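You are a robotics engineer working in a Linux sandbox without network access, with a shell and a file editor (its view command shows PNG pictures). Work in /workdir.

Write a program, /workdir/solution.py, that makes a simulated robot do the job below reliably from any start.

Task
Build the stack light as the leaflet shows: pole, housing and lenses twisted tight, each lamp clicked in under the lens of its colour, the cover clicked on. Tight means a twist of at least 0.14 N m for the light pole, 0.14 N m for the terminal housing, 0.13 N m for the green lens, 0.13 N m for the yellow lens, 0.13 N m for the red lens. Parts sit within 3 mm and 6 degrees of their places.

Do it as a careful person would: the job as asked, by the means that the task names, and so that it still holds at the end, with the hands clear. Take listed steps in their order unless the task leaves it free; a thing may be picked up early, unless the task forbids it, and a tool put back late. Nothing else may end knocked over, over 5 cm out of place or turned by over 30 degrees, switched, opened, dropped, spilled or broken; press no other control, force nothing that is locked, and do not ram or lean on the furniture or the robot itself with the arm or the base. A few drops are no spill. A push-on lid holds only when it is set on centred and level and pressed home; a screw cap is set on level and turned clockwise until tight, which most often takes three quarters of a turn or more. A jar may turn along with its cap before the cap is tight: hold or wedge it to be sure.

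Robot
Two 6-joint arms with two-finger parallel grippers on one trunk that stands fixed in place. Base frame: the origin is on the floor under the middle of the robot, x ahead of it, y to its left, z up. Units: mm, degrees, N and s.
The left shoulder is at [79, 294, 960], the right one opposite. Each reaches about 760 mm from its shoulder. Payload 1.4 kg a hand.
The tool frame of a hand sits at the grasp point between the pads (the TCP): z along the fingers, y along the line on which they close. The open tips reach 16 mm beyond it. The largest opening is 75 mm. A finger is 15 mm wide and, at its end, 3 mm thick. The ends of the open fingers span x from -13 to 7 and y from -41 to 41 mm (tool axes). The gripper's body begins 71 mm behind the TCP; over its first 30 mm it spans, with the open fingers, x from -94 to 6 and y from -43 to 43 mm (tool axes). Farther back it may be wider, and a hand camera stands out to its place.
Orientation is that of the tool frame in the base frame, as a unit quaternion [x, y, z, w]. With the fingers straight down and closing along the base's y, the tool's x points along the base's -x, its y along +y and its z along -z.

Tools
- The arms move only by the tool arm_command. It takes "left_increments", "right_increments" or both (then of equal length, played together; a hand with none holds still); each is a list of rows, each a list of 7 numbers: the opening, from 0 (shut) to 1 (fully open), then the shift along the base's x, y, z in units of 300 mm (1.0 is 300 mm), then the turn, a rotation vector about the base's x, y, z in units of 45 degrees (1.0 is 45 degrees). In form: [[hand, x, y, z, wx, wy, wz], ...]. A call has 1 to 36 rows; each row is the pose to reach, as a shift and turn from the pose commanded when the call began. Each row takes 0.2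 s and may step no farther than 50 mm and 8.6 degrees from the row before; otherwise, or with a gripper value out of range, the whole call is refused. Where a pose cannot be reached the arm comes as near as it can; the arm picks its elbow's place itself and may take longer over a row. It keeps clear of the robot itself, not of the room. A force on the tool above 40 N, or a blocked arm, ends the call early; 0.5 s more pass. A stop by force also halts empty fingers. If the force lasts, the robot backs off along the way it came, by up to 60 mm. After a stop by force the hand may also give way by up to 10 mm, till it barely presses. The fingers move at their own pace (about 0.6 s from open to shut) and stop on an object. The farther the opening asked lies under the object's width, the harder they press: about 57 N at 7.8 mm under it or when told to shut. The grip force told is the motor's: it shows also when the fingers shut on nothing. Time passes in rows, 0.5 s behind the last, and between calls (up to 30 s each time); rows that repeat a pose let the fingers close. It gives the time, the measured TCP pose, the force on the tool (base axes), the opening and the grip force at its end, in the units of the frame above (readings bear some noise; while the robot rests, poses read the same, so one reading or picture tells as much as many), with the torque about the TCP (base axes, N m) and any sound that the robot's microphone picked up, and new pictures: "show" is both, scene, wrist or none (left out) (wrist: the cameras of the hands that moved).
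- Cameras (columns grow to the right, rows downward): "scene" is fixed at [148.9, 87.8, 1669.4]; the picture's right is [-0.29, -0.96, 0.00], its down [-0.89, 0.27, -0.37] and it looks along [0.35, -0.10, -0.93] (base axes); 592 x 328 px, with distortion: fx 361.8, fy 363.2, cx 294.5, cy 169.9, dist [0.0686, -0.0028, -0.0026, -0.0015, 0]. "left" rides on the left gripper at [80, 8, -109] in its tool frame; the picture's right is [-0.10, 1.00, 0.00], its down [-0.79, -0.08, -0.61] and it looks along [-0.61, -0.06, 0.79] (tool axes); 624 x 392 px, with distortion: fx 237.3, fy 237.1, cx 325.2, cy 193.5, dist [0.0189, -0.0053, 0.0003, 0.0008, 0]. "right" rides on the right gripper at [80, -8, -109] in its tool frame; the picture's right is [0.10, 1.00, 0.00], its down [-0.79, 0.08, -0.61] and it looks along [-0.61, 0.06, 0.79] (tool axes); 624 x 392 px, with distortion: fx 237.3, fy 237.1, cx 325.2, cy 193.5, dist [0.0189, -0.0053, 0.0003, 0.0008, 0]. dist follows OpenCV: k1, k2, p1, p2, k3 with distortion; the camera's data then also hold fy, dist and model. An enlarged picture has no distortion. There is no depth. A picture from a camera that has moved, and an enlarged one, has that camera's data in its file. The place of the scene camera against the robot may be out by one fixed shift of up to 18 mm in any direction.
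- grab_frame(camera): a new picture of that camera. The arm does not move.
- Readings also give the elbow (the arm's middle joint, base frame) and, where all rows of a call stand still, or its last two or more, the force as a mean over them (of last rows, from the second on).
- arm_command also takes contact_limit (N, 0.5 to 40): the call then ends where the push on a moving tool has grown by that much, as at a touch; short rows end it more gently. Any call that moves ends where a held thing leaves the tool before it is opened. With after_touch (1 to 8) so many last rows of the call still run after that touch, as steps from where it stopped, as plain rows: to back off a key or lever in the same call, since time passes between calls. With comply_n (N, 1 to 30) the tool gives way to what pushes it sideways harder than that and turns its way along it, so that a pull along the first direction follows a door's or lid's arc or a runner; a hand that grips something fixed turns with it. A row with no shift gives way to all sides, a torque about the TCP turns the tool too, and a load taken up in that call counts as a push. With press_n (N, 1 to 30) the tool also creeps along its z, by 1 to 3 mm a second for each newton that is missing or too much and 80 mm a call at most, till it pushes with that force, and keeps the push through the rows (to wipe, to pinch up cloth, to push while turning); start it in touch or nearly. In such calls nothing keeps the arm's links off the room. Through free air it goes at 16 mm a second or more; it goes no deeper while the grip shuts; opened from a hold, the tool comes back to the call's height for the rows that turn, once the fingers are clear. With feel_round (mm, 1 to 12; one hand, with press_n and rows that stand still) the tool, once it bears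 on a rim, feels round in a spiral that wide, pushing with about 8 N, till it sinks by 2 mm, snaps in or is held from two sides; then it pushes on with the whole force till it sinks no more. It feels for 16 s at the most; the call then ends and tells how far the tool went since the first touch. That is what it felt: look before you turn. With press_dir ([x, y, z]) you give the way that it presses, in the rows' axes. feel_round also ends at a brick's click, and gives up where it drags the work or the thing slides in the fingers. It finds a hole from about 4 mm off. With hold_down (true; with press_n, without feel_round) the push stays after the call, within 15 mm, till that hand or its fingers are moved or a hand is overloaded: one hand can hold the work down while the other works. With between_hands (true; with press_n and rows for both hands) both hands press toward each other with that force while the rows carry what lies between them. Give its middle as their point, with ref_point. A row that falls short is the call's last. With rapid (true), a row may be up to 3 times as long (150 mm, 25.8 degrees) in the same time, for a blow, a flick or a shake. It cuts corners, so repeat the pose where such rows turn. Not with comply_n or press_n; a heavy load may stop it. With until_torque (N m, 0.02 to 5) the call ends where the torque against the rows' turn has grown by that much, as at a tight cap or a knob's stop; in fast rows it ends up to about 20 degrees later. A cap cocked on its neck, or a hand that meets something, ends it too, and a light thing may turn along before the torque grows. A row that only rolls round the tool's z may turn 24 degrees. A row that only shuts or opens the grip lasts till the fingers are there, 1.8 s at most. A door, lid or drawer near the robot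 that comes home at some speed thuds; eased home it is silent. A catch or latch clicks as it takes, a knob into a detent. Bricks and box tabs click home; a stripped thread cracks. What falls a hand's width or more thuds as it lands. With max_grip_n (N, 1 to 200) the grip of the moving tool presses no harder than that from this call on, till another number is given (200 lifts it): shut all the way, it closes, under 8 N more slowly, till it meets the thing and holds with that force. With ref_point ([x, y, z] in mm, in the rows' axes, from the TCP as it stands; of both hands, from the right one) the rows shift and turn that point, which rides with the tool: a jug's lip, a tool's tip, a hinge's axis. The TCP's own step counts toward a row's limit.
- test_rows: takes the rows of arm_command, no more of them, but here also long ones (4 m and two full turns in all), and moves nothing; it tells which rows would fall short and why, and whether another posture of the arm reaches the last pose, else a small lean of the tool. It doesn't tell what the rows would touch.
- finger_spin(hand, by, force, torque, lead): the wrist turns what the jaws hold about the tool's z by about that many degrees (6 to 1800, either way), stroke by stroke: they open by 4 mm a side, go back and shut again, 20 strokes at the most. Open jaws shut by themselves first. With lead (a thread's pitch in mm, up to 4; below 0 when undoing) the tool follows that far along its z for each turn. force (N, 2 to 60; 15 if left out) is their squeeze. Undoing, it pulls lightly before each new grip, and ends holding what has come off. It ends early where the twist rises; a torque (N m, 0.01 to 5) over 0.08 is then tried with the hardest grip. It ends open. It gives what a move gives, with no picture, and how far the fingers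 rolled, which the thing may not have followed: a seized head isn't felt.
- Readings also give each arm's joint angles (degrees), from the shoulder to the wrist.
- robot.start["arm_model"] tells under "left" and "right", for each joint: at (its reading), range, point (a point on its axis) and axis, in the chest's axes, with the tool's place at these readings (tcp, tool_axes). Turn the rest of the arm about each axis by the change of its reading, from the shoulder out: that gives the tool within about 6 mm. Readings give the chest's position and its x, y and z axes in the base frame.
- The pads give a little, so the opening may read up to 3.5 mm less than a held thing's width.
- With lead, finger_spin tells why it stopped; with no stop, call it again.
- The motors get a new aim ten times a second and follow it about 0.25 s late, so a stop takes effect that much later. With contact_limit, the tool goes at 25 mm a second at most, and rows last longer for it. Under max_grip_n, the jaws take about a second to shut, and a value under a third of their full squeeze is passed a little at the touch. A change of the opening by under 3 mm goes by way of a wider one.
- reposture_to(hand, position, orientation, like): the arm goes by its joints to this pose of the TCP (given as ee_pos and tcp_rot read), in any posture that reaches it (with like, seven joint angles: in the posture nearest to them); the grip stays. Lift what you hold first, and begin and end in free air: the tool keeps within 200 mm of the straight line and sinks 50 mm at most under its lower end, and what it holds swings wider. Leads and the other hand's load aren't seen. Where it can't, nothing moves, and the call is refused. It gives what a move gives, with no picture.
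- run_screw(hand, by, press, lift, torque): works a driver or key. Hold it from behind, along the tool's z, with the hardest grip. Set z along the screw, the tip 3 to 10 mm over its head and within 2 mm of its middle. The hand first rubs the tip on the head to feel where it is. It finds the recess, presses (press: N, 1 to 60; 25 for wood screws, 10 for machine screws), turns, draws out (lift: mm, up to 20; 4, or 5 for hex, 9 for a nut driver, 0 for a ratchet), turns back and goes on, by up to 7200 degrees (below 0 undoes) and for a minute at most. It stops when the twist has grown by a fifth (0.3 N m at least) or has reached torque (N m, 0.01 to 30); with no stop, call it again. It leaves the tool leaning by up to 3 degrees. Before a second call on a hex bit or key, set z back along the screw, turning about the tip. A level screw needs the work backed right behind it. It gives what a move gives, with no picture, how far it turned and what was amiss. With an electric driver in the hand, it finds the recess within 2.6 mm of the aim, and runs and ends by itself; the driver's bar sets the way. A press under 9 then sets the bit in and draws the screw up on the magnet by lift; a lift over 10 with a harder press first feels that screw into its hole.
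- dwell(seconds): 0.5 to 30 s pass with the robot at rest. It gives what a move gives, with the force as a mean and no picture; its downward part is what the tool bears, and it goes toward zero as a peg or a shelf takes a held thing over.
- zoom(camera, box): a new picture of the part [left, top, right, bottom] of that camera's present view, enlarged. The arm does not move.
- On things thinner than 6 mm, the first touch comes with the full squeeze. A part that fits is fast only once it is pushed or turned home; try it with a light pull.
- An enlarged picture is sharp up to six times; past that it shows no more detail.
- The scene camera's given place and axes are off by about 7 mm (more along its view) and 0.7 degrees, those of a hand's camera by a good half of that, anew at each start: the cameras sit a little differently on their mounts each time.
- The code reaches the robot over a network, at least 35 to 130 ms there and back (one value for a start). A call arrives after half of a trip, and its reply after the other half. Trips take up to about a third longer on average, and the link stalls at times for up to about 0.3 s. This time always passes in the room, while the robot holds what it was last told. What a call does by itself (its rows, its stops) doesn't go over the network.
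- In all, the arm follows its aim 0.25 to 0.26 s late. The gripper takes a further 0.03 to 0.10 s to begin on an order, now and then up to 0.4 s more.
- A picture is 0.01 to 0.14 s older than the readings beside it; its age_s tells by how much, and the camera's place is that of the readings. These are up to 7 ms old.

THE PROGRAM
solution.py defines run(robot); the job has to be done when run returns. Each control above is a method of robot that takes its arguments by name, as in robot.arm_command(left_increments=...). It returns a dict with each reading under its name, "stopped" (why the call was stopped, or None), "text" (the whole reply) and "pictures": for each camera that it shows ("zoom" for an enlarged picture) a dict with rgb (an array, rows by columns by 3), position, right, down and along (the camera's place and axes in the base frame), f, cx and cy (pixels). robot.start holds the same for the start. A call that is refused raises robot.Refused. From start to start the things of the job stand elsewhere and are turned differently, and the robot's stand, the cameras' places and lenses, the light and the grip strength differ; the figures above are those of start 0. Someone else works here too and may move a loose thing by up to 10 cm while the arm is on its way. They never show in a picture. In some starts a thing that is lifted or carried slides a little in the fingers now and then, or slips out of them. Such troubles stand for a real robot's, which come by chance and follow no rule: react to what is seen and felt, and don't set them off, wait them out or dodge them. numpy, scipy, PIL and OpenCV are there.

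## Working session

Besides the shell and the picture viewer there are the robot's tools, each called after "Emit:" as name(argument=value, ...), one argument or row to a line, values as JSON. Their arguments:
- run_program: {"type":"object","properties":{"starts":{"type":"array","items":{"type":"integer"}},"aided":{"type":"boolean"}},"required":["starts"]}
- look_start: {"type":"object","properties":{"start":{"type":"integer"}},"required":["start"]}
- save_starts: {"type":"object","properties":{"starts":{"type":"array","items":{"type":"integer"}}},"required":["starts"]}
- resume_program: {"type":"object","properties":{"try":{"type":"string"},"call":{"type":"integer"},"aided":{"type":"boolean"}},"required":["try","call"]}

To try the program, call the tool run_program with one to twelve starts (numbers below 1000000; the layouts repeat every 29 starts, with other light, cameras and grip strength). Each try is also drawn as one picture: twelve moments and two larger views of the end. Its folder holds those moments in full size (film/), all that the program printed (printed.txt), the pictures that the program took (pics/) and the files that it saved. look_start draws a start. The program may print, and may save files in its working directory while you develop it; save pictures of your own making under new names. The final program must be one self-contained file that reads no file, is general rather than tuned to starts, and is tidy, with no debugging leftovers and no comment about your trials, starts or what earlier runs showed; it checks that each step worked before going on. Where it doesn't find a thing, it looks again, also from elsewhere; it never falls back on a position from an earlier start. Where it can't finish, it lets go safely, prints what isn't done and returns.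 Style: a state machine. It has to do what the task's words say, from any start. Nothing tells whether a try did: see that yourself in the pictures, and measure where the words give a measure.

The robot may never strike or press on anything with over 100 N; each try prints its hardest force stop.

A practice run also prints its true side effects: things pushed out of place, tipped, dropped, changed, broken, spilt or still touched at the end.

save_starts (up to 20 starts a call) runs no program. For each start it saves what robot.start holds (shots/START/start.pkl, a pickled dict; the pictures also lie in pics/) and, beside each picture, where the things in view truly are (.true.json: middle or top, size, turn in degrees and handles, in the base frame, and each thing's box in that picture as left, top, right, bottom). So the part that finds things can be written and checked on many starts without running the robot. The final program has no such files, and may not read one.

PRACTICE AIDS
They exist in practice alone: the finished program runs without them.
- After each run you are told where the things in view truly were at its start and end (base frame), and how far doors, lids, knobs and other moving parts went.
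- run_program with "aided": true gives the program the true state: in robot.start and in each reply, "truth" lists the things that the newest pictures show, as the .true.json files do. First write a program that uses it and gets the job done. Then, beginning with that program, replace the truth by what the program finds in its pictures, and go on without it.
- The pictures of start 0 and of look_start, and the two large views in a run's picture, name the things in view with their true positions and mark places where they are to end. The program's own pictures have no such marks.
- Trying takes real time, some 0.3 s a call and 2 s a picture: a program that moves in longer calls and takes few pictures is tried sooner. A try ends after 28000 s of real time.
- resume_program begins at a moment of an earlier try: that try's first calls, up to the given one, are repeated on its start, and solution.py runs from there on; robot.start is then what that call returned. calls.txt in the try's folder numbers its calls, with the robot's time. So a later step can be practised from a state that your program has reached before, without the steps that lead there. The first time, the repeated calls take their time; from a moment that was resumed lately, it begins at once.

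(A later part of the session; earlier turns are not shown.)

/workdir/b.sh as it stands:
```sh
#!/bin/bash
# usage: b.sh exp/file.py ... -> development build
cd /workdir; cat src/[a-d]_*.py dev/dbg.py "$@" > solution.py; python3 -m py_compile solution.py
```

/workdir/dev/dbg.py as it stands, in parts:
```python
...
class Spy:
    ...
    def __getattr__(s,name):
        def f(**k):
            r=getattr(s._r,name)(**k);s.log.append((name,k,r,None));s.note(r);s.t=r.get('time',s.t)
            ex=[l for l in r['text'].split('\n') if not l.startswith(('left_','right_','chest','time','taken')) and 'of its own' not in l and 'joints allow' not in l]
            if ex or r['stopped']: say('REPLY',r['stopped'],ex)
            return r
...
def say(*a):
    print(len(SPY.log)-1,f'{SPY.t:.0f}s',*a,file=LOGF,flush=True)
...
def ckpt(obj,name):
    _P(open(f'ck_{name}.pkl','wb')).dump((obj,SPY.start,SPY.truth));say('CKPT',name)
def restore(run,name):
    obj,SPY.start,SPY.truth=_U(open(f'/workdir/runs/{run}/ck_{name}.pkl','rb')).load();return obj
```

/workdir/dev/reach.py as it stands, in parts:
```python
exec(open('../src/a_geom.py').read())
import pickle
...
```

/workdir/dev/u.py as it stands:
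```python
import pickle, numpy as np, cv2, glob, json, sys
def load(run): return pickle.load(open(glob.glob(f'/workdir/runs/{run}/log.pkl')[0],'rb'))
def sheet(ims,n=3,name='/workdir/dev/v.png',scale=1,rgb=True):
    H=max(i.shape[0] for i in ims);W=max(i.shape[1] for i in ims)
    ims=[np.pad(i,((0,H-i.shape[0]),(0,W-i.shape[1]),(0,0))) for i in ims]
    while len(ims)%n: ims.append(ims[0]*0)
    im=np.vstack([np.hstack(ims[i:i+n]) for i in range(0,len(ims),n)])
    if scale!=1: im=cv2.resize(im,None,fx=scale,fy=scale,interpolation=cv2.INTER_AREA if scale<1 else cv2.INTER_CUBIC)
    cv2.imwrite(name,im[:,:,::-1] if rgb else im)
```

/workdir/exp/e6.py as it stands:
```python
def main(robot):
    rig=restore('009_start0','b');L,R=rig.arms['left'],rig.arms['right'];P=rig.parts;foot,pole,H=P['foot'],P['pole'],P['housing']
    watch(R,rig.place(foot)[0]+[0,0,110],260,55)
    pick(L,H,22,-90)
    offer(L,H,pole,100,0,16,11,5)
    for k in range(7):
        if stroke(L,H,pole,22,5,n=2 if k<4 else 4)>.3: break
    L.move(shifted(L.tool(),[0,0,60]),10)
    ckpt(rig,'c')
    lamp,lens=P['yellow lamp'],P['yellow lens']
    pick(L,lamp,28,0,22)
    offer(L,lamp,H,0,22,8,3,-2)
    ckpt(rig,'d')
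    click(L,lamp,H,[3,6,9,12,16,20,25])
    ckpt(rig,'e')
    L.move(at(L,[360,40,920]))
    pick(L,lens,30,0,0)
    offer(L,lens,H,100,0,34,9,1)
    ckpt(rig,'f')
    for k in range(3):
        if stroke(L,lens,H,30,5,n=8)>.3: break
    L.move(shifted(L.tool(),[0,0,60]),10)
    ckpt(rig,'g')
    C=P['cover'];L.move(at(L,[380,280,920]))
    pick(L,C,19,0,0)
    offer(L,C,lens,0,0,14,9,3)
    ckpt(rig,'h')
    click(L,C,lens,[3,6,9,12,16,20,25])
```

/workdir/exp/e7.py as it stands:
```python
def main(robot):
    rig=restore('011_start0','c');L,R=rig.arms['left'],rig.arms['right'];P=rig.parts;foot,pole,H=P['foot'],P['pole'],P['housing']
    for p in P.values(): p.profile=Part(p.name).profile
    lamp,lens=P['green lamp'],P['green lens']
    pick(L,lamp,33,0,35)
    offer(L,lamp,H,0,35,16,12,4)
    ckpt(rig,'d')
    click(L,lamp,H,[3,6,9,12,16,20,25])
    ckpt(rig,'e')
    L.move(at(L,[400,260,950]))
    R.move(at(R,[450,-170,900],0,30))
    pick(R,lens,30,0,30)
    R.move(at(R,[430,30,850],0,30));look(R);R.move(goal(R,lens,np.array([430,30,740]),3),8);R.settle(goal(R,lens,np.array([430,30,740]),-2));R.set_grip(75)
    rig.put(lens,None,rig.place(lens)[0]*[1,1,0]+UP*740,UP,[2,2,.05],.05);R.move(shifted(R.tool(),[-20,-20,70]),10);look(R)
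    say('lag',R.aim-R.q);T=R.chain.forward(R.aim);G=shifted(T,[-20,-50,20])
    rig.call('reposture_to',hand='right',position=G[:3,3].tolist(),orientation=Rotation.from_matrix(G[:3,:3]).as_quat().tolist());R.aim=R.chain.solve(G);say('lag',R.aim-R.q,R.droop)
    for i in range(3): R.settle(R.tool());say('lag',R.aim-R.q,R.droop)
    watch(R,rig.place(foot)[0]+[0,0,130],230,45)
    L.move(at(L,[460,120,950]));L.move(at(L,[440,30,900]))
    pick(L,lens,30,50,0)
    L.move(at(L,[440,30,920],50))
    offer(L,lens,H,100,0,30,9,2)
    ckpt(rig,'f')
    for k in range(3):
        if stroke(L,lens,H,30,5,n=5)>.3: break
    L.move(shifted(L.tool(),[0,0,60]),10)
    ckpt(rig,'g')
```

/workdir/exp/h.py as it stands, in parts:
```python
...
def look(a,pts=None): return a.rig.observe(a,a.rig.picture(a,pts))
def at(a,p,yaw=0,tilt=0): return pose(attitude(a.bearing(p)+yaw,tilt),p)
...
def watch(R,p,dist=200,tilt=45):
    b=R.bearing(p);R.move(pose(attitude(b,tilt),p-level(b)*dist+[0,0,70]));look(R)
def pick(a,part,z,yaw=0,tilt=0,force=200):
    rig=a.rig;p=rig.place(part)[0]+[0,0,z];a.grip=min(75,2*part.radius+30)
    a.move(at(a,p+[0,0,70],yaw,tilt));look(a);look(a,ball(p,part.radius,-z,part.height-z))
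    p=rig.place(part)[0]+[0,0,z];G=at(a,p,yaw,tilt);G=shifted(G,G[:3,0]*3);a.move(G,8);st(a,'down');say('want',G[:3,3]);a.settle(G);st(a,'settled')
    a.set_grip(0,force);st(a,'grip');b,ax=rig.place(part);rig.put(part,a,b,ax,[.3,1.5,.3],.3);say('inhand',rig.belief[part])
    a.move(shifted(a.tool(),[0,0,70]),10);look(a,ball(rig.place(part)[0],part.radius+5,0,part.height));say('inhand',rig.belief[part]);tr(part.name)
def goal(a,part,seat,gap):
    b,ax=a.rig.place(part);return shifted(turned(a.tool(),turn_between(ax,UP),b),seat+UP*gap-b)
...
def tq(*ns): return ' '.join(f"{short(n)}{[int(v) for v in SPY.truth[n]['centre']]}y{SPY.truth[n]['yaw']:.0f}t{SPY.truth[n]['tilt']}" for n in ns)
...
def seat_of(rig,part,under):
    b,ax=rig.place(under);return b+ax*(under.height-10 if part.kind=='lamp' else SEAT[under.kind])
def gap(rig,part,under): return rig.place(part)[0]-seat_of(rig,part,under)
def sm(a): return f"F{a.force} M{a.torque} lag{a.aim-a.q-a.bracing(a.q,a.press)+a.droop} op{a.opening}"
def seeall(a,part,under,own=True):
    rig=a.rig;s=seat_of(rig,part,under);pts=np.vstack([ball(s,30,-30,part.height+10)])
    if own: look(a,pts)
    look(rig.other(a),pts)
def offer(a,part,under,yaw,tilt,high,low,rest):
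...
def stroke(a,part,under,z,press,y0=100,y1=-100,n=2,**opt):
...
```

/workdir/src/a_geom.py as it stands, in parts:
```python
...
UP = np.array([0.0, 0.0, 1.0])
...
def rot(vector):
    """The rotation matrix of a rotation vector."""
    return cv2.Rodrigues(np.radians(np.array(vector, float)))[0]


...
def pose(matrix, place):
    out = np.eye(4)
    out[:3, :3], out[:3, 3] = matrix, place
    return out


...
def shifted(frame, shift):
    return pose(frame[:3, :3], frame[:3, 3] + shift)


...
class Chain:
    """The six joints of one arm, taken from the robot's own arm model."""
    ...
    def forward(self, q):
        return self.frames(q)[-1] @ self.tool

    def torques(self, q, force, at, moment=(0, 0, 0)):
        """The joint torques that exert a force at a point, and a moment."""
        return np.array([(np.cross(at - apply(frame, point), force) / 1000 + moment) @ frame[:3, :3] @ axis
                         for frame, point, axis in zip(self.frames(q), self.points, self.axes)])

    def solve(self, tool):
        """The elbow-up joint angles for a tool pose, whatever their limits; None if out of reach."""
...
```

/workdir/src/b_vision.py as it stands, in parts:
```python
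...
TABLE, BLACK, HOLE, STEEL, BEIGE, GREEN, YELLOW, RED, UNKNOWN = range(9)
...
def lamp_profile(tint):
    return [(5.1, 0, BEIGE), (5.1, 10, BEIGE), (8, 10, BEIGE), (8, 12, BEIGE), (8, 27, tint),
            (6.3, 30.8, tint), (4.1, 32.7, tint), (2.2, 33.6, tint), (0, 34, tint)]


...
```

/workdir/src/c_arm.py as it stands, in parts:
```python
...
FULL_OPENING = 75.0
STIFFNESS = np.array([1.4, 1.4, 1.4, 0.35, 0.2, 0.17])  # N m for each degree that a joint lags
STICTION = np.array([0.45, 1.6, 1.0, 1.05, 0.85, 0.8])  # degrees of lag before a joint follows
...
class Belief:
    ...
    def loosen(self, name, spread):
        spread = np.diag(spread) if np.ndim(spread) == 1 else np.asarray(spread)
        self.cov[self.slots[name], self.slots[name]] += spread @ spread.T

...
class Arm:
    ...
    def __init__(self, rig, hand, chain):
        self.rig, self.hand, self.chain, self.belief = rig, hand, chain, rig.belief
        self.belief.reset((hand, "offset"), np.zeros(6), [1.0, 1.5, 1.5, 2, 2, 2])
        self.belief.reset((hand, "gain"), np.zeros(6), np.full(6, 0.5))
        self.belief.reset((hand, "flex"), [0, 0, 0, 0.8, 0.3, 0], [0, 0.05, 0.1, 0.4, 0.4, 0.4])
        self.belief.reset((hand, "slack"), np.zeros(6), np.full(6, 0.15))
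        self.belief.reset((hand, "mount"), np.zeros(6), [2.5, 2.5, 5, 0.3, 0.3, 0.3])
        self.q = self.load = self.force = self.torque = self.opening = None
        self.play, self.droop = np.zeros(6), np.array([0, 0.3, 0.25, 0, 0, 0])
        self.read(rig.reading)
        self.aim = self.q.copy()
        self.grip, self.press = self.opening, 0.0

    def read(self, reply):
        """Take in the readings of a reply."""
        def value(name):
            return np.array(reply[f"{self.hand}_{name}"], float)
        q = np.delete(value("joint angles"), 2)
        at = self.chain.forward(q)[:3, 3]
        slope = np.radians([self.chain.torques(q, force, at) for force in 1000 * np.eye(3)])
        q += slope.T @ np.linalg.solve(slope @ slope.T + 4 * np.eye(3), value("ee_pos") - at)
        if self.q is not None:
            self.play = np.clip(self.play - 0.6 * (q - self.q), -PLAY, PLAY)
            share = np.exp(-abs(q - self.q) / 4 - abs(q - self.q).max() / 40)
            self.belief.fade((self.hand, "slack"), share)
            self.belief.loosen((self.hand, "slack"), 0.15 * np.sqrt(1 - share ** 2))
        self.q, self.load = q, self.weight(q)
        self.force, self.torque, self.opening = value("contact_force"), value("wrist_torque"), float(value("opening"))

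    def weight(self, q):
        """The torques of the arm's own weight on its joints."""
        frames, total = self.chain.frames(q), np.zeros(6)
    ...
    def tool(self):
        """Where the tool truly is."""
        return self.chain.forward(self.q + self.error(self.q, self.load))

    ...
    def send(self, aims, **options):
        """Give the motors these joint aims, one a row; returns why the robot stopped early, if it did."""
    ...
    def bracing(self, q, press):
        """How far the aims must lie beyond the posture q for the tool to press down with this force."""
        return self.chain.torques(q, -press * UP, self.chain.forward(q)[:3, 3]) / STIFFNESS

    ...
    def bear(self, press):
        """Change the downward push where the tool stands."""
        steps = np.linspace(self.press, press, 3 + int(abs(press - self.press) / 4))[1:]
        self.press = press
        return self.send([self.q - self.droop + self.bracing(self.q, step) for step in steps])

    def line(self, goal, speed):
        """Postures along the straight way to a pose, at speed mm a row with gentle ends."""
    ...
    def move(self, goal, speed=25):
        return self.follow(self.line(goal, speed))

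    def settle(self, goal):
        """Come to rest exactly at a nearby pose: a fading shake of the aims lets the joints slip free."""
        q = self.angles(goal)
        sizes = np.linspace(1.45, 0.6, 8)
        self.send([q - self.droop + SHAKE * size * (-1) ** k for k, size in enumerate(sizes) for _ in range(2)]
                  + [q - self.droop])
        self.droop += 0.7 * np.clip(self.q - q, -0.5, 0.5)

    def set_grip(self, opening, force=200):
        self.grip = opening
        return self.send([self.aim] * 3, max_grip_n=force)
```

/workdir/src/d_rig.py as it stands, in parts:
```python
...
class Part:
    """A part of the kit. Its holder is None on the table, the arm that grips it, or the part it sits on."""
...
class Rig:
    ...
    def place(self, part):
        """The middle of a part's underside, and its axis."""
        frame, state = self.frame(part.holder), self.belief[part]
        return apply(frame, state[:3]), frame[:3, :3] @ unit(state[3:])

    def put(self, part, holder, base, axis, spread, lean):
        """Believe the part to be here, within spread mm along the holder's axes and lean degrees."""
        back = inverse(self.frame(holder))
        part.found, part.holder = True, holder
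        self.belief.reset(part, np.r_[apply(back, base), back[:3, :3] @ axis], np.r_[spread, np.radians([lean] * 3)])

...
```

View /workdir/dev/v.png

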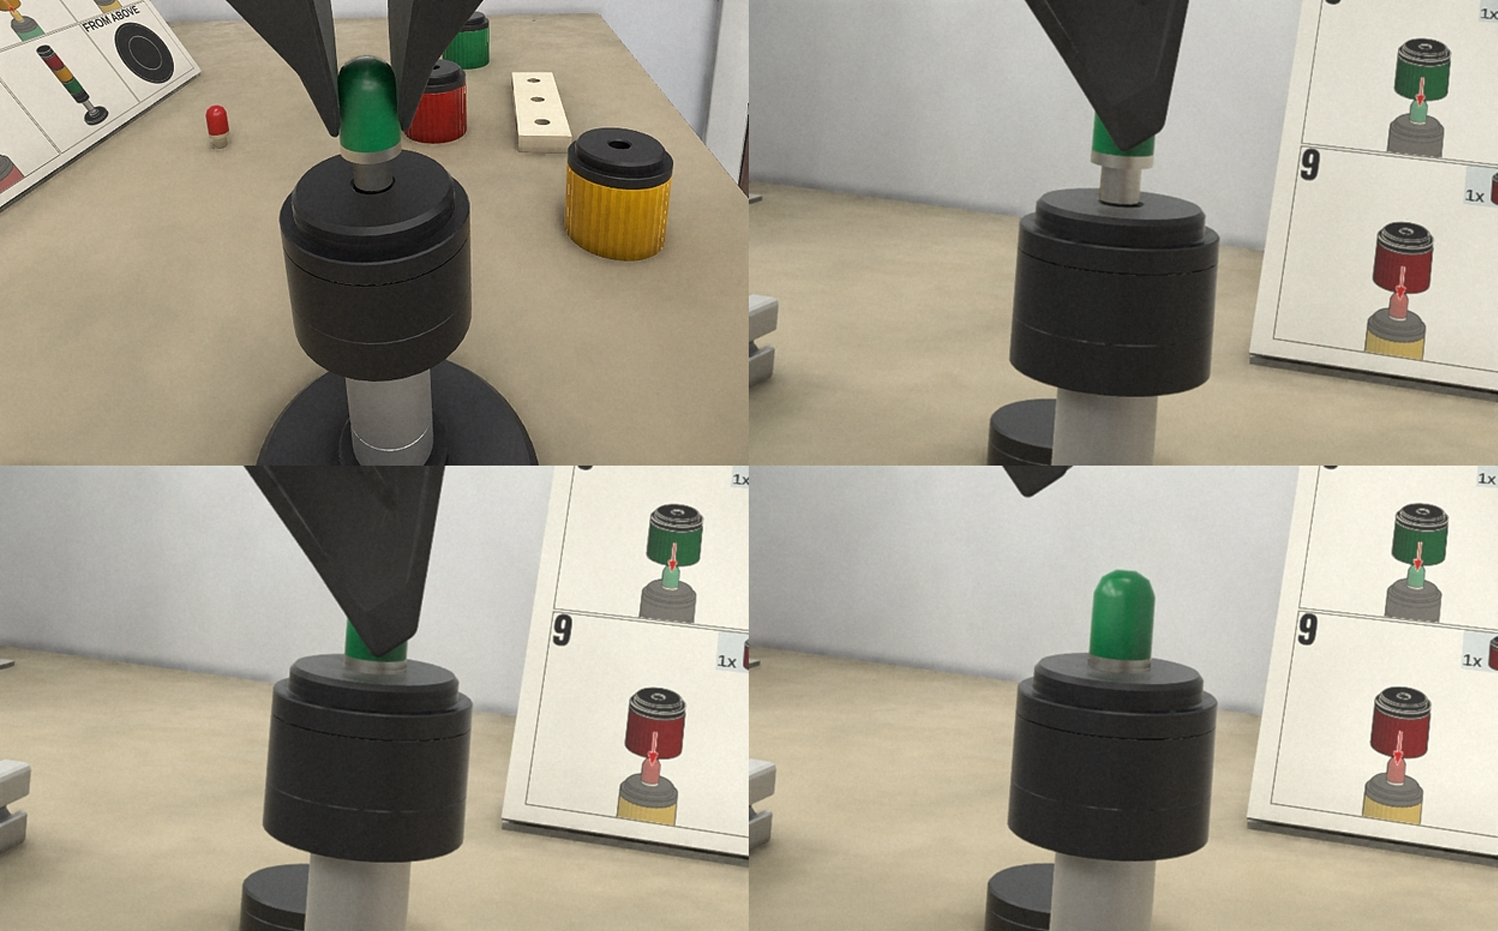

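```bash
cd /workdir; cat > dev/t3.py <<'E'
import sys;sys.path.insert(0,'/workdir/dev')
from u import *
log=load('012_start0')
for k in range(28,55):
    n,a,r,_=log[k]
    if 'left_ee_pos' in r: print(k,r['left_ee_pos'],r['left_joint angles'],r['left_contact_force'],r['left_opening'],np.round(np.array(a['left_increments'][-1])*[75,300,300,300,45,45,45],1))
E
python3 dev/t3.py;  grep " obs " runs/012_start0/log.txt | awk '$1>=49 && $1<=57'
```

```text
28 [317.8, 151.2, 871.9] [29.9, -8.7, 0.0, 142.3, 12.1, 89.8, -0.1] [0.4, 0.6, -0.8] 13.9 [ 0.   0.3 -0.  -7.3 -0.1 -0.3 -0. ]
31 [317.9, 151.8, 871.7] [29.7, -8.7, 0.0, 142.3, 12.1, 89.7, -0.1] [0.3, -0.5, 2.2] 13.9 [ 0.  -7.4  3.9 -7.8  1.1  1.8 -0.1]
34 [317.3, 152.4, 870.9] [29.7, -8.6, 0.0, 142.5, 12.1, 89.8, -0.1] [1.4, -1.1, 0.8] 13.9 [ 0.  -7.4  4.9 -7.8  1.   1.9  0.1]
37 [317.1, 152.8, 868.5] [29.7, -8.4, 0.0, 143.0, 11.3, 89.8, -0.1] [1.4, -1.5, 4.1] 13.9 [ 0.  -8.2  4.9 -8.   1.2  1.9  0. ]
40 [316.9, 152.8, 867.1] [29.7, -8.4, 0.0, 143.3, 10.8, 89.8, -0.1] [1.4, 0.3, 8.4] 13.9 [ 0.  -8.2  4.9 -9.2  1.   1.8  0. ]
43 [317.3, 153.4, 866.7] [29.7, -8.3, 0.0, 143.5, 10.6, 89.9, -0.2] [-1.7, 1.1, 16.2] 13.9 [  0.  -11.1   6.3  -9.9   1.3   2.4  -0. ]
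46 [316.6, 153.7, 864.7] [29.6, -8.2, 0.0, 143.8, 10.2, 89.9, -0.2] [-2.5, 1.3, 21.0] 13.9 [  0.  -10.9   6.8  -8.4   1.5   2.3  -0. ]
49 [313.9, 155.5, 861.0] [29.6, -8.0, 0.0, 144.4, 9.9, 89.9, -0.3] [-4.5, 1.4, 24.3] 13.9 [  0.  -14.9   8.4 -10.5   1.7   3.1   0. ]
52 [318.6, 151.6, 867.7] [29.7, -8.8, 0.0, 144.1, 9.4, 89.8, 0.0] [-2.8, 0.0, 7.9] 13.9 [  0.   64.3 -36.1  50.8  -8.3 -14.8  -0.1]
53 [318.6, 151.3, 867.9] [29.7, -8.8, 0.0, 144.1, 9.4, 89.7, 0.0] [0.1, -1.1, -0.7] 40.9 [41.  0.  0.  0.  0.  0.  0.]
54 [296.5, 164.1, 906.2] [29.7, -20.6, 0.0, 143.1, 21.2, 89.6, -0.1] [1.0, 0.6, -1.3] 40.9 [ 41.  -17.7   7.8  53.2  -1.5  -2.6   0. ]
50 578s obs left x2.0 F0.99 P1.00 H0.98 g0.56 r1.00 G0.97 Y0.94 R0.93
51 578s obs right x5.5 P0.63 H0.98 C1.00 g0.63
55 585s obs left x2.2 F1.00 P1.00 H0.88 g0.09 r1.00 G1.00 Y0.93 R0.96
56 585s obs right x5.5 P0.64 H0.88 C1.00 g0.02
```

```bash
cd /workdir; cat > dev/t4.py <<'E'
import sys;sys.path.insert(0,'/workdir/dev')
from u import *
exec(open('src/a_geom.py').read())
np.set_printoptions(precision=2,suppress=True,linewidth=200)
A,B,C=load('009_start0'),load('011_start0'),load('012_start0')
ch=Chain(A[0][2],'left')
import matplotlib;matplotlib.use('Agg');import matplotlib.pyplot as plt
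fig,ax=plt.subplots(2,3,figsize=(15,9))
for log,k0 in ((A+B[1:],0),(A+B[1:118]+C[1:],315)):
    T=ch.forward(np.delete(log[0][2]['left_joint angles'],2));D=[]
    for k,(n,a,r,_) in enumerate(log):
        if 'left_increments' in a:
            i=np.array(a['left_increments'][-1]);T=pose(rot(i[4:]*45)@T[:3,:3],T[:3,3]+i[1:4]*300)
            q=np.delete(r['left_joint angles'],2);aim=ch.solve(T)
            tau=-ch.torques(q,np.array(r['left_contact_force']),ch.forward(q)[:3,3],np.array(r['left_wrist_torque']))
            if k>=k0: D.append((aim-q,tau))
    D=np.array(D)
    for j in range(6): ax.flat[j].plot(D[:,0,j],D[:,1,j],'.');ax.flat[j].grid(True)
plt.tight_layout();plt.savefig('dev/v.png',dpi=80)
E
python3 dev/t4.py
```

```text
Traceback (most recent call last):
  File "/workdir/dev/t4.py", line 7, in <module>
    import matplotlib;matplotlib.use('Agg');import matplotlib.pyplot as plt
    ^^^^^^^^^^^^^^^^^
ModuleNotFoundError: No module named 'matplotlib'
```

View /workdir/dev/v.png

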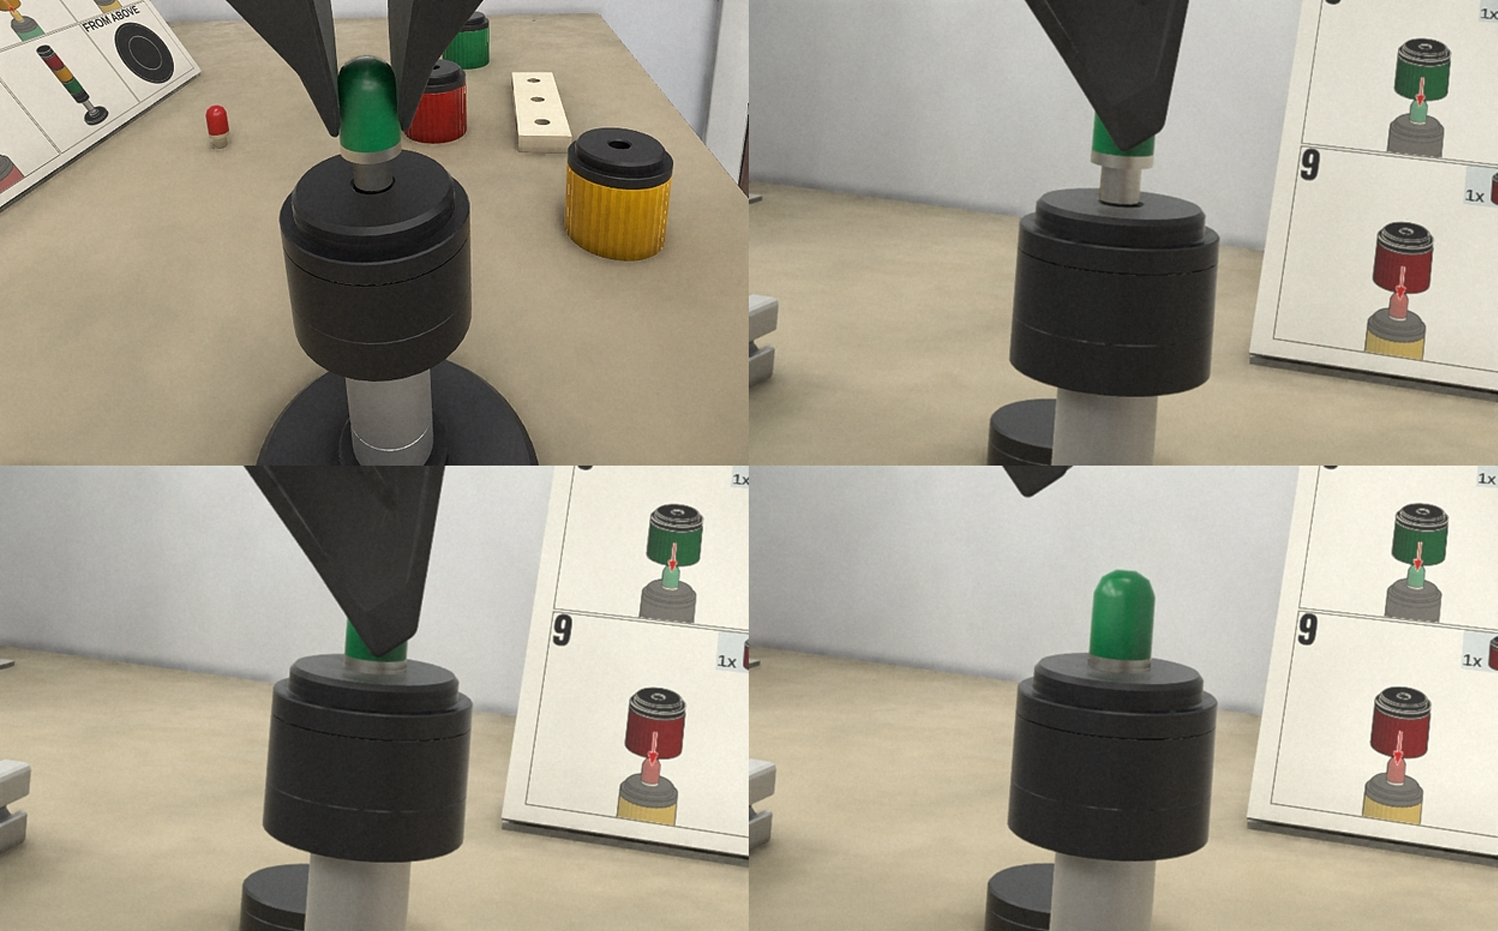

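```bash
cd /workdir; cat >> dev/u.py <<'E'
def plot(series,title='',W=420,H=330,eq=False):
    im=np.full((H,W,3),255,np.uint8);P=np.vstack([np.c_[x,y] for x,y in series]);lo,hi=P.min(0),P.max(0);sp=hi-lo+1e-9
    if eq: sp=np.array([W-50,H-45])*max(sp/[W-50,H-45])
    f=lambda x,y:(int(40+(x-lo[0])/sp[0]*(W-50)),int(H-25-(y-lo[1])/sp[1]*(H-45)))
    for d in(0,1):
        st=10**np.floor(np.log10(sp[d]/2));st*=2 if sp[d]/st>9 else 1
        for v in np.arange(np.ceil(lo[d]/st),hi[d]/st+.01)*st:
            a,b=(f(v,lo[1]),f(v,hi[1])) if d==0 else (f(lo[0],v),f(hi[0],v))
            cv2.line(im,a,b,(220,220,220));cv2.putText(im,f'{v:.3g}',(a[0]-8,H-8) if d==0 else (2,a[1]+3),0,.35,(0,0,0))
    for (x,y),c in zip(series,[(0,0,255),(255,0,0),(0,160,0),(0,0,0),(200,0,200),(0,180,180)]*3):
        for p in zip(x,y): cv2.circle(im,f(*p),2,c,-1)
    cv2.putText(im,title,(45,14),0,.5,(0,0,0));return im
E
python3 - <<'E'
s=open('/workdir/dev/t4.py').read()
s=s.replace("import matplotlib;matplotlib.use('Agg');import matplotlib.pyplot as plt\nfig,ax=plt.subplots(2,3,figsize=(15,9))","S=[]")
s=s[:s.index("    for j in range(6): ax")]+"    S.append(D)\nsheet([plot([(D[:,0,j],D[:,1,j]) for D in S],f'j{j+1}') for j in range(6)])\n"
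open('/workdir/dev/t4.py','w').write(s)
E
python3 dev/t4.py
```

```text
(no output)
```

View /workdir/dev/v.png

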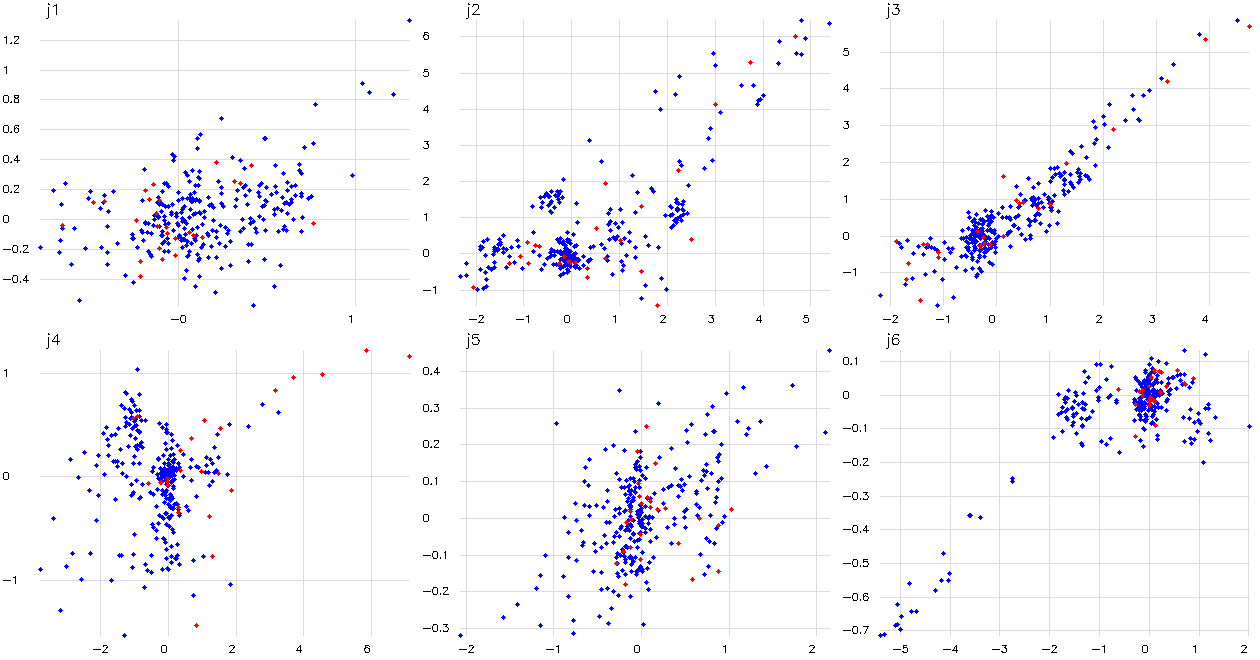

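```bash
cd /workdir; sed -i 's/0.35, 0.2, 0.17\])  # N m/0.175, 0.175, 0.175])  # N m/' src/c_arm.py
python3 - <<'E'
s=open('src/b_vision.py').read()
s=s.replace("(5.1, 10, BEIGE), (8, 10, BEIGE)","(5.1, 9, BEIGE), (8, 9, BEIGE)")
open('src/b_vision.py','w').write(s)
s=open('exp/h.py').read()
s=s.replace("under.height-10","under.height-9")
open('exp/h.py','w').write(s)
s=open('src/c_arm.py').read()
s=s.replace("""        self.force, self.torque, self.opening = value("contact_force"), value("wrist_torque"), float(value("opening"))
""","""        self.force, self.torque, self.opening = value("contact_force"), value("wrist_torque"), float(value("opening"))
        if np.linalg.norm(self.force) > 4:
            self.load += self.chain.torques(q, self.force, at, self.torque)
""").replace("[0, 0, 0, 0.8, 0.3, 0], [0, 0.05, 0.1, 0.4, 0.4, 0.4]","[0.1, 0.1, 0.1, 0.8, 0.6, 0.5], [0.05, 0.08, 0.1, 0.4, 0.4, 0.4]")
open('src/c_arm.py','w').write(s)
E
cat > exp/e8.py <<'E'
def main(robot):
    rig=restore('012_start0','d');L,R=rig.arms['left'],rig.arms['right'];P=rig.parts;foot,pole,H=P['foot'],P['pole'],P['housing']
    for p in P.values(): p.profile=Part(p.name).profile
    say('flex',rig.belief['left','flex'],rig.belief['right','flex'])
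    lamp,lens=P['green lamp'],P['green lens']
    for F in (9,-12,12,-12,18,-12,28,-12,8,0):
        L.bear(F);rig.belief.loosen(lamp,[.2,.2,.2,.005,.005,.005]);rig.belief.loosen(foot,[.5,.5,.5,.005,.005,.005]);seeall(L,lamp,H);say('push',F,gap(rig,lamp,H),sm(L),L.q,tq(lamp.name,'housing','foot'))
    say('flex',rig.belief['left','flex'],rig.belief['right','flex'])
    L.set_grip(40);rig.put(foot,None,rig.place(foot)[0]*[1,1,0]+UP*740,UP,[1,1,.05],.05);rig.put(lamp,H,seat_of(rig,lamp,H),UP,[.3,.3,1],.5);L.move(shifted(L.tool(),[0,0,60]),10);seeall(L,lamp,H);say('done',gap(rig,lamp,H))
    L.move(at(L,[400,260,950]))
    R.move(at(R,[450,-170,900],0,30))
    pick(R,lens,30,0,30)
    R.move(at(R,[430,30,850],0,30));look(R);R.move(goal(R,lens,np.array([430,30,740]),3),8);R.settle(goal(R,lens,np.array([430,30,740]),-2));R.set_grip(75)
    rig.put(lens,None,rig.place(lens)[0]*[1,1,0]+UP*740,UP,[2,2,.05],.05);R.move(shifted(R.tool(),[-20,-20,70]),10);look(R)
    watch(R,rig.place(foot)[0]+[0,0,130],260,45)
    L.move(at(L,[420,120,920],50));L.move(at(L,[430,30,880],50))
    pick(L,lens,30,50,0)
    L.move(at(L,[410,50,900],50))
    offer(L,lens,H,100,0,30,9,2)
    ckpt(rig,'f')
    for k in range(3):
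        if stroke(L,lens,H,30,5,n=5)>.3: break
    L.move(shifted(L.tool(),[0,0,60]),10)
    ckpt(rig,'g')
E
./b.sh exp/h.py exp/e8.py
```

```text
(no output)
```

Emit:
resume_program(
  try="012_start0",
  call=345,
  aided=true,
)

```text
start 0: the program ran to its end; ended at 641 s after 56 calls; force stops 0; side effects: none; picture: runs/013_start0/film.png
truly, at the start (base frame, mm): light foot middle [333.0, 150.0, 754.0], turned -127.0 degrees; light pole middle [416.0, 37.0, 769.0], turned 146.0 degrees; terminal housing middle [272.0, 39.0, 760.0], turned 48.0 degrees; green lamp insert middle [599.0, 5.0, 757.0], turned -161.0 degrees; green lens middle [633.0, -168.0, 766.0], turned -116.0 degrees; yellow lamp insert middle [511.0, 44.0, 757.0], turned 166.0 degrees; yellow lens middle [357.0, -22.0, 766.0], turned 17.0 degrees; red lamp insert middle [610.0, 109.0, 757.0], turned -72.0 degrees; red lens middle [522.0, -34.0, 766.0], turned -120.0 degrees; top cover middle [371.0, 268.0, 747.0], turned 165.0 degrees; guard post middle [222.0, 319.0, 755.0], turned -45.0 degrees; lamp holder middle [488.0, -113.0, 747.0], turned -45.0 degrees; stack light leaflet middle [719.0, 280.0, 873.0], turned -44.0 degrees
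truly, at the end (base frame, mm): light foot middle [325.0, 143.0, 754.0], turned -115.0 degrees; terminal housing middle [325.0, 143.0, 830.0], turned -162.0 degrees; green lamp insert middle [414.0, -36.0, 748.0], turned -64.0 degrees; green lens middle [575.0, -107.0, 766.0], turned -170.0 degrees; yellow lamp insert middle [494.0, 62.0, 748.0], turned -142.0 degrees; yellow lens middle [357.0, -22.0, 766.0], turned 17.0 degrees; red lamp insert middle [610.0, 109.0, 757.0], turned -72.0 degrees; red lens middle [510.0, -13.0, 766.0], turned -121.0 degrees; top cover middle [371.0, 268.0, 747.0], turned 165.0 degrees; lamp holder middle [488.0, -113.0, 747.0], turned -45.0 degrees; stack light leaflet middle [719.0, 280.0, 873.0], turned -44.0 degrees
    ~~~~~~~~~^^^^^^^^^^^^^
  File "solution.py", line 561, in line
    start, stop = self.chain.forward(self.q)[:3, 3], self.chain.forward(end)[:3, 3]
                                                     ~~~~~~~~~~~~~~~~~~^^^^^
  File "solution.py", line 116, in forward
    return self.frames(q)[-1] @ self.tool
           ~~~~~~~~~~~^^^
  File "solution.py", line 109, in frames
    for point, axis, angle in zip(self.points, self.axes, q - REST_ANGLES):
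                                                          ~~^~~~~~~~~~~~~
TypeError: unsupported operand type(s) for -: 'NoneType' and 'float'
```

```bash
cd /workdir; grep -v " obs " runs/013_start0/log.txt | grep -vE " (down|want|settled|grip|truth|start) " | sed -e 's/  */ /g' -e 's/ lag\[[^]]*\]//' -e 's/\[ /[/g'| cut -c1-220
```

```text
0 0s flex [0. 0.01 -0.11 0.86 0.13 -0. ] [0. 0.02 -0.04 1.68 0.33 0. ]
3 568s push 9 [-0.26 0.09 2.41] F[3.4 -1.8 1.5] M[0. -0.08 0.01] op13.9 [29.67 -8.47 142.51 12.19 89.82 -0.2 ] g[319, 149, 860]y-162t0 H[319, 149, 830]y-166t0 F[319, 149, 755]y-118t0
6 570s push -12 [0.58 -0.41 5.91] F[-2.4 1.7 -3.4] M[0.07 0.11 0.02] op13.9 [29.59 -9.23 142.51 11.22 89.7 0.1 ] g[322, 147, 865]y-162t1 H[322, 147, 832]y-166t2 F[320, 148, 756]y-118t2
9 573s push 12 [-0.38 0.21 1.12] F[3.4 -3.5 3.3] M[-0.02 -0.1 -0.02] op13.9 [29.58 -8.9 142.88 12.48 89.81 -0.2 ] g[317, 150, 859]y-162t0 H[318, 150, 831]y-166t1 F[319, 149, 755]y-118t1
12 576s push -12 [2.29 -1.28 7.75] F[-2.7 1.6 -2.9] M[0.07 0.06 -0.03] op13.9 [29.57 -9.78 142.49 11.19 89.71 0.1 ] g[344, 134, 888]y-161t8 H[319, 149, 830]y-166t0 F[319, 149, 754]y-118t0
15 579s push 18 [4.12 -2.25 9.83] F[2. -0.6 14.1] M[-0.05 -0.1 -0.02] op13.9 [29.73 -9.67 142.69 11.93 89.88 -0.2 ] g[323, 147, 867]y-161t2 H[319, 149, 830]y-166t0 F[319, 149, 754]y-118t0
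18 582s push -12 [31.88 -18.53 37.52] F[0.6 0.4 -2.5] M[0.05 0.04 0. ] op13.9 [29.71 -11.39 141.33 6.12 89.7 0.2 ] g[348, 132, 895]y-161t10 H[319, 149, 830]y-166t0 F[319, 149, 754]y-118t0
19 586s REPLY stopped in row 12 (left hand): the arm was blocked; the commanded pose is now the measured one ['heard: snap', 'stops so far: 1', 'stopped in row 12 (left hand): the arm was blocked; the commanded pose is n
21 586s push 28 [0.14 -0.01 0.21] F[0.2 -1.3 -1.4] M[-0.02 0.07 0. ] op13.9 [29.6 -8.73 143.49 10.81 89.8 0.2 ] g[319, 149, 858]y-161t1 H[319, 149, 831]y-165t0 F[319, 149, 755]y-118t0
22 590s REPLY None ['heard: pop', 'stops so far: 1']
24 590s push -12 [122.68 -71.79 89.83] F[-2.2 1.4 -0.2] M[0.01 0.06 -0.03] op13.9 [29.67 0.2 138.84 -27.08 89.71 0.5 ] g[436, 79, 945]y-155t5 H[325, 143, 830]y-162t0 F[325, 143, 754]y-115t0
25 593s REPLY None ['stops so far: 1']
27 593s push 8 [186.92 -108.91 72.8 ] F[2.4 -1.9 -1.3] M[-0.01 -0.03 0. ] op13.9 [29.88 20.28 132.2 -51.11 90.01 0.6 ] g[497, 44, 923]y-155t5 H[325, 143, 830]y-162t0 F[325, 143, 754]y-115t0
28 596s REPLY None ['stops so far: 1']
30 596s push 0 [279.79 -161.66 127.39] F[-2.4 1.3 2.2] M[0.04 0.08 -0.02] op13.9 [29.96 41.12 110.64 -73.09 90.31 0.7 ] g[586, -9, 975]y-152t28 H[325, 143, 830]y-162t0 F[325, 143, 754]y-115t0
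30 596s flex [0. 0.02 0.02 0.13 0.14 -0.05] [0. 0.02 -0.04 1.68 0.33 0. ]
31 597s REPLY None ['heard: thud', 'stops so far: 1']
32 600s REPLY None ['stops so far: 1']
34 600s done [-0. 0. 0.]
35 602s REPLY None ["left hand out of reach, approached as far as the arm can: row 1 (row 1: the arm can't take that pose from this posture; short by 17.0 mm and 2.0 degrees)", 'stops so far: 1']
36 605s REPLY None ['stops so far: 1']
37 609s REPLY None ['stops so far: 1']
40 612s REPLY None ['stops so far: 1']
41 616s REPLY None ['stops so far: 1']
42 618s REPLY None ['stops so far: 1']
42 618s inhand [14.76 -3.11 26.44 -0.51 0. -0.86]
43 620s REPLY None ['stops so far: 1']
44 620s inhand [14.76 -3.11 26.44 -0.51 0. -0.86]
45 623s REPLY None ['right hand out of reach, approached as far as the arm can: row 7 (row 7: the arm would meet the other arm; short by 27.0 mm and 3.0 degrees)', 'stops so far: 1']
47 628s REPLY None ['right hand out of reach, approached as far as the arm can: row 23 (row 23: the arm would meet the other arm; short by 5.0 mm and 0.0 degrees)', 'stops so far: 1']
48 629s REPLY None ['right hand out of reach, approached as far as the arm can: row 1 (row 1: the arm would meet the other arm; short by 2.0 mm and 8.0 degrees)', 'stops so far: 1']
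49 630s REPLY None ['stops so far: 1']
50 634s REPLY None ['stops so far: 1']
52 635s REPLY None ['right hand out of reach, approached as far as the arm can: row 2 (row 2: the arm is stretched; short by 17.0 mm and 0.0 degrees)', 'stops so far: 1']
54 636s REPLY None ["left hand out of reach, approached as far as the arm can: row 1 (row 1: the arm can't take that pose from this posture; short by 43.0 mm and 7.0 degrees)", 'stops so far: 1']
55 639s REPLY None ['stops so far: 1']
56 641s REPLY None ["left hand out of reach, approached as far as the arm can: row 6 (row 6: the arm can't take that pose from this posture; short by 5.0 mm and 1.0 degrees)", 'stops so far: 1']
56 641s Traceback (most recent call last):
 File "solution.py", line 830, in run
 try: main(SPY)
 ~~~~^^^^^
 File "solution.py", line 937, in main
 pick(L,lens,30,50,0)
 ~~~~^^^^^^^^^^^^^^^^
 File "solution.py", line 864, in pick
 a.move(at(a,p+[0,0,70],yaw,tilt));look(a);look(a,ball(p,part.radius,-z,part.height-z))
 ~~~~~~^^^^^^^^^^^^^^^^^^^^^^^^^^^
 File "solution.py", line 568, in move
 return self.follow(self.line(goal, speed))
 ~~~~~~~~~^^^^^^^^^^^^^
 File "solution.py", line 561, in line
 start, stop = self.chain.forward(self.q)[:3, 3], self.chain.forward(end)[:3, 3]
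 ~~~~~~~~~~~~~~~~~~^^^^^
 File "solution.py", line 116, in forward
 return self.frames(q)[-1] @ self.tool
 ~~~~~~~~~~~^^^
 File "solution.py", line 109, in frames
 for point, axis, angle in zip(self.points, self.axes, q - REST_ANGLES):
 ~~^~~~~~~~~~~~~
TypeError: unsupported operand type(s) for -: 'NoneType' and 'float'

56 641s real 106.54202699661255 cpu 6.76162595
```

```bash
cd /workdir; sed -i "s/'time','taken'/'time','taken','stops so'/" dev/dbg.py
cat > exp/e8.py <<'E'
def main(robot):
    rig=restore('012_start0','e');L,R=rig.arms['left'],rig.arms['right'];P=rig.parts;foot,pole,H=P['foot'],P['pole'],P['housing']
    for p in P.values(): p.profile=Part(p.name).profile
    lamp,lens=P['green lamp'],P['green lens']
    rig.put(lamp,H,seat_of(rig,lamp,H),UP,[.1,.1,1],.2);s=lambda:seat_of(rig,lamp,H)
    L.move(at(L,s()+UP*70));seeall(L,lamp,H);say('rest',gap(rig,lamp,H))
    G=at(L,s()+UP*32);G=shifted(G,G[:3,0]*2);L.move(G,8);L.settle(G);L.set_grip(0);rig.put(lamp,L,*rig.place(lamp),[.3,1,.3],.3)
    def show(t): rig.belief.loosen(lamp,[.2,.2,.2,.005,.005,.005]);rig.belief.loosen(foot,[1,1,1.5,.01,.01,.01]);seeall(L,lamp,H);say(t,gap(rig,lamp,H),sm(L),L.tool()[:3,3],tq(lamp.name,'housing','foot'))
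    G=L.tool();q0=L.q.copy()
    for z in(3,6): L.settle(shifted(G,UP*z));show(f'lift{z}')
    for z in(3,1,0,-2): L.settle(shifted(G,UP*z));show(f'lift{z}')
    for F in (3,6,9,12,16,20,24,0):
        if L.send([q0-L.droop+L.bracing(q0,F)]*3): L.aim=L.q.copy()
        show(f'F{F}')
    for z in(0,4,8,14): L.settle(shifted(G,UP*z));show(f'lift{z}')
    L.settle(G);show('back');ckpt(rig,'a')
E
./b.sh exp/h.py exp/e8.py
```

```text
(no output)
```

Emit:
resume_program(
  try="012_start0",
  call=371,
  aided=true,
)

```text
start 0: the program ran to its end; ended at 662 s after 63 calls; force stops 0; side effects: light green lamp is still touched; picture: runs/014_start0/film.png
truly, at the start (base frame, mm): light foot middle [333.0, 150.0, 754.0], turned -127.0 degrees; light pole middle [416.0, 37.0, 769.0], turned 146.0 degrees; terminal housing middle [272.0, 39.0, 760.0], turned 48.0 degrees; green lamp insert middle [599.0, 5.0, 757.0], turned -161.0 degrees; green lens middle [633.0, -168.0, 766.0], turned -116.0 degrees; yellow lamp insert middle [511.0, 44.0, 757.0], turned 166.0 degrees; yellow lens middle [357.0, -22.0, 766.0], turned 17.0 degrees; red lamp insert middle [610.0, 109.0, 757.0], turned -72.0 degrees; red lens middle [522.0, -34.0, 766.0], turned -120.0 degrees; top cover middle [371.0, 268.0, 747.0], turned 165.0 degrees; guard post middle [222.0, 319.0, 755.0], turned -45.0 degrees; lamp holder middle [488.0, -113.0, 747.0], turned -45.0 degrees; stack light leaflet middle [719.0, 280.0, 873.0], turned -44.0 degrees
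truly, at the end (base frame, mm): light foot middle [319.0, 149.0, 754.0], turned -118.0 degrees; light pole middle [319.0, 149.0, 790.0], turned -96.0 degrees; terminal housing middle [319.0, 149.0, 830.0], turned -165.0 degrees; green lamp insert middle [316.0, 149.0, 867.0], turned -159.0 degrees; green lens middle [633.0, -168.0, 766.0], turned -116.0 degrees; yellow lamp insert middle [511.0, 44.0, 757.0], turned 166.0 degrees; yellow lens middle [357.0, -22.0, 766.0], turned 17.0 degrees; red lamp insert middle [610.0, 109.0, 757.0], turned -72.0 degrees; red lens middle [522.0, -34.0, 766.0], turned -120.0 degrees; top cover middle [371.0, 268.0, 747.0], turned 165.0 degrees; guard post middle [222.0, 319.0, 755.0], turned -45.0 degrees; guard post middle [169.0, 363.0, 755.0], turned -45.0 degrees; lamp holder middle [488.0, -113.0, 747.0], turned -45.0 degrees; stack light leaflet middle [719.0, 280.0, 873.0], turned -44.0 degrees
```

```bash
cd /workdir; grep -v " obs " runs/014_start0/log.txt | grep -vE " (down|want|settled|grip|truth|start) " | sed -e 's/  */ /g' -e 's/ lag\[[^]]*\]//' -e 's/\[ /[/g'| cut -c1-220
```

```text
3 588s rest [0.18 -0.05 0.16]
9 600s lift3 [0.21 -0.04 0.22] F[-0.8 -0.2 0.3] M[0.04 -0.1 -0.02] op13.9 [319.23 149.98 872.93] g[320, 149, 858]y-161t0 H[320, 149, 830]y-166t0 F[320, 149, 754]y-118t0
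10 605s REPLY None ['heard: pop']
12 605s lift6 [0.12 -0.14 4.8 ] F[-0.6 0.1 0.3] M[0. -0.06 0. ] op13.9 [318.69 150.06 877.53] g[319, 149, 862]y-161t0 H[320, 149, 830]y-166t0 F[320, 149, 754]y-118t0
15 610s lift3 [0.26 -0.33 4.27] F[0.8 0.1 0.2] M[0.03 -0.02 0. ] op13.9 [319.02 149.66 876.96] g[319, 148, 862]y-161t0 H[320, 149, 830]y-166t0 F[320, 149, 754]y-118t0
18 614s lift1 [0.09 -0.17 4. ] F[-0.6 -0.1 -0.5] M[0.02 -0.02 -0.01] op13.9 [318.63 149.85 876.8 ] g[319, 149, 861]y-161t0 H[319, 149, 830]y-166t0 F[319, 149, 754]y-118t0
19 619s REPLY None ['heard: snap']
21 619s lift0 [0.25 -0.13 0.22] F[-0.1 -0.5 -1.4] M[0.07 0.01 -0.03] op13.9 [318.94 149.98 872.99] g[319, 149, 858]y-161t0 H[319, 149, 830]y-166t0 F[319, 149, 754]y-118t0
24 624s lift-2 [0.25 -0.15 0.22] F[0.4 -0.4 -0.9] M[0.11 0.11 0.02] op13.9 [318.88 150.06 872.94] g[319, 149, 858]y-161t0 H[319, 149, 830]y-166t0 F[319, 149, 754]y-118t0
27 625s F3 [0.23 -0.17 0.2 ] F[0.3 0.9 1.6] M[0.07 0.07 -0.01] op13.9 [318.89 150.07 872.86] g[319, 149, 858]y-161t0 H[319, 149, 830]y-166t0 F[319, 149, 754]y-118t0
30 627s F6 [0.25 -0.09 0.23] F[-0.1 -1.3 4.2] M[0.11 0.06 -0.01] op13.9 [318.85 150.08 872.95] g[319, 149, 858]y-161t0 H[319, 149, 830]y-166t0 F[319, 149, 754]y-118t0
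33 629s F9 [0.28 -0.02 0.23] F[0.3 -0.9 7.6] M[0.08 0.06 -0.01] op13.9 [318.88 150.02 872.95] g[319, 149, 858]y-161t0 H[319, 149, 830]y-166t0 F[319, 149, 754]y-118t0
36 631s F12 [0.26 -0.02 0.25] F[-0.9 0.7 8.6] M[0.06 0.05 -0.04] op13.9 [318.89 149.98 872.93] g[319, 149, 858]y-161t0 H[319, 149, 830]y-166t0 F[319, 149, 754]y-118t0
39 633s F16 [0.31 -0.06 0.23] F[0. -0.5 14.8] M[0.06 0.03 -0.02] op13.9 [318.94 149.96 872.92] g[319, 149, 858]y-161t0 H[319, 149, 830]y-166t0 F[319, 149, 754]y-118t0
42 635s F20 [0.29 -0.11 0.23] F[0.4 -0.2 18.3] M[0.06 0.03 0.01] op13.9 [318.99 149.98 872.82] g[319, 149, 858]y-161t0 H[319, 149, 830]y-166t0 F[319, 149, 754]y-118t0
45 636s F24 [0.3 -0.14 0.22] F[0.9 -0.6 21.1] M[0.09 0.03 -0.01] op13.9 [318.97 149.92 872.82] g[319, 149, 857]y-160t0 H[319, 149, 830]y-166t0 F[319, 149, 754]y-118t0
48 638s F0 [0.29 -0.12 0.22] F[0.4 0.1 1.2] M[0.06 -0.01 -0.02] op13.9 [318.98 150. 872.87] g[319, 149, 858]y-160t0 H[319, 149, 830]y-166t0 F[319, 149, 754]y-118t0
51 643s lift0 [0.28 -0.17 0.23] F[-1.5 -0.5 -0.7] M[0.09 0.02 0. ] op13.9 [318.85 149.98 873. ] g[319, 149, 858]y-160t0 H[319, 149, 830]y-166t0 F[319, 149, 754]y-118t0
54 648s lift4 [0.24 -0.08 0.24] F[0.3 -0.4 -2.4] M[0.05 -0.09 -0.03] op13.9 [319.31 149.88 872.94] g[320, 149, 858]y-159t0 H[320, 149, 830]y-166t0 F[319, 149, 754]y-118t0
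55 653s REPLY None ['heard: pop']
57 653s lift8 [-1.75 -0.09 11.45] F[-0.3 0. 0. ] M[0. -0.01 0.01] op13.9 [317.26 149.83 884.19] g[318, 149, 869]y-159t1 H[319, 149, 830]y-165t0 F[319, 149, 754]y-118t0
60 657s lift14 [-1.75 0.2 14.88] F[-1.4 1.2 -0.7] M[0.06 -0.06 -0.01] op13.9 [317.19 150.18 887.66] g[317, 149, 872]y-159t0 H[319, 149, 830]y-165t0 F[319, 149, 754]y-118t0
63 662s back [-3.21 0.91 10. ] F[0.7 0. 5. ] M[0.01 0.04 0. ] op13.9 [315.78 150.78 882.78] g[316, 149, 867]y-159t0 H[319, 149, 830]y-165t0 F[319, 149, 754]y-118t0
63 662s CKPT a
63 662s real 123.58069586753845 cpu 10.099227425
```

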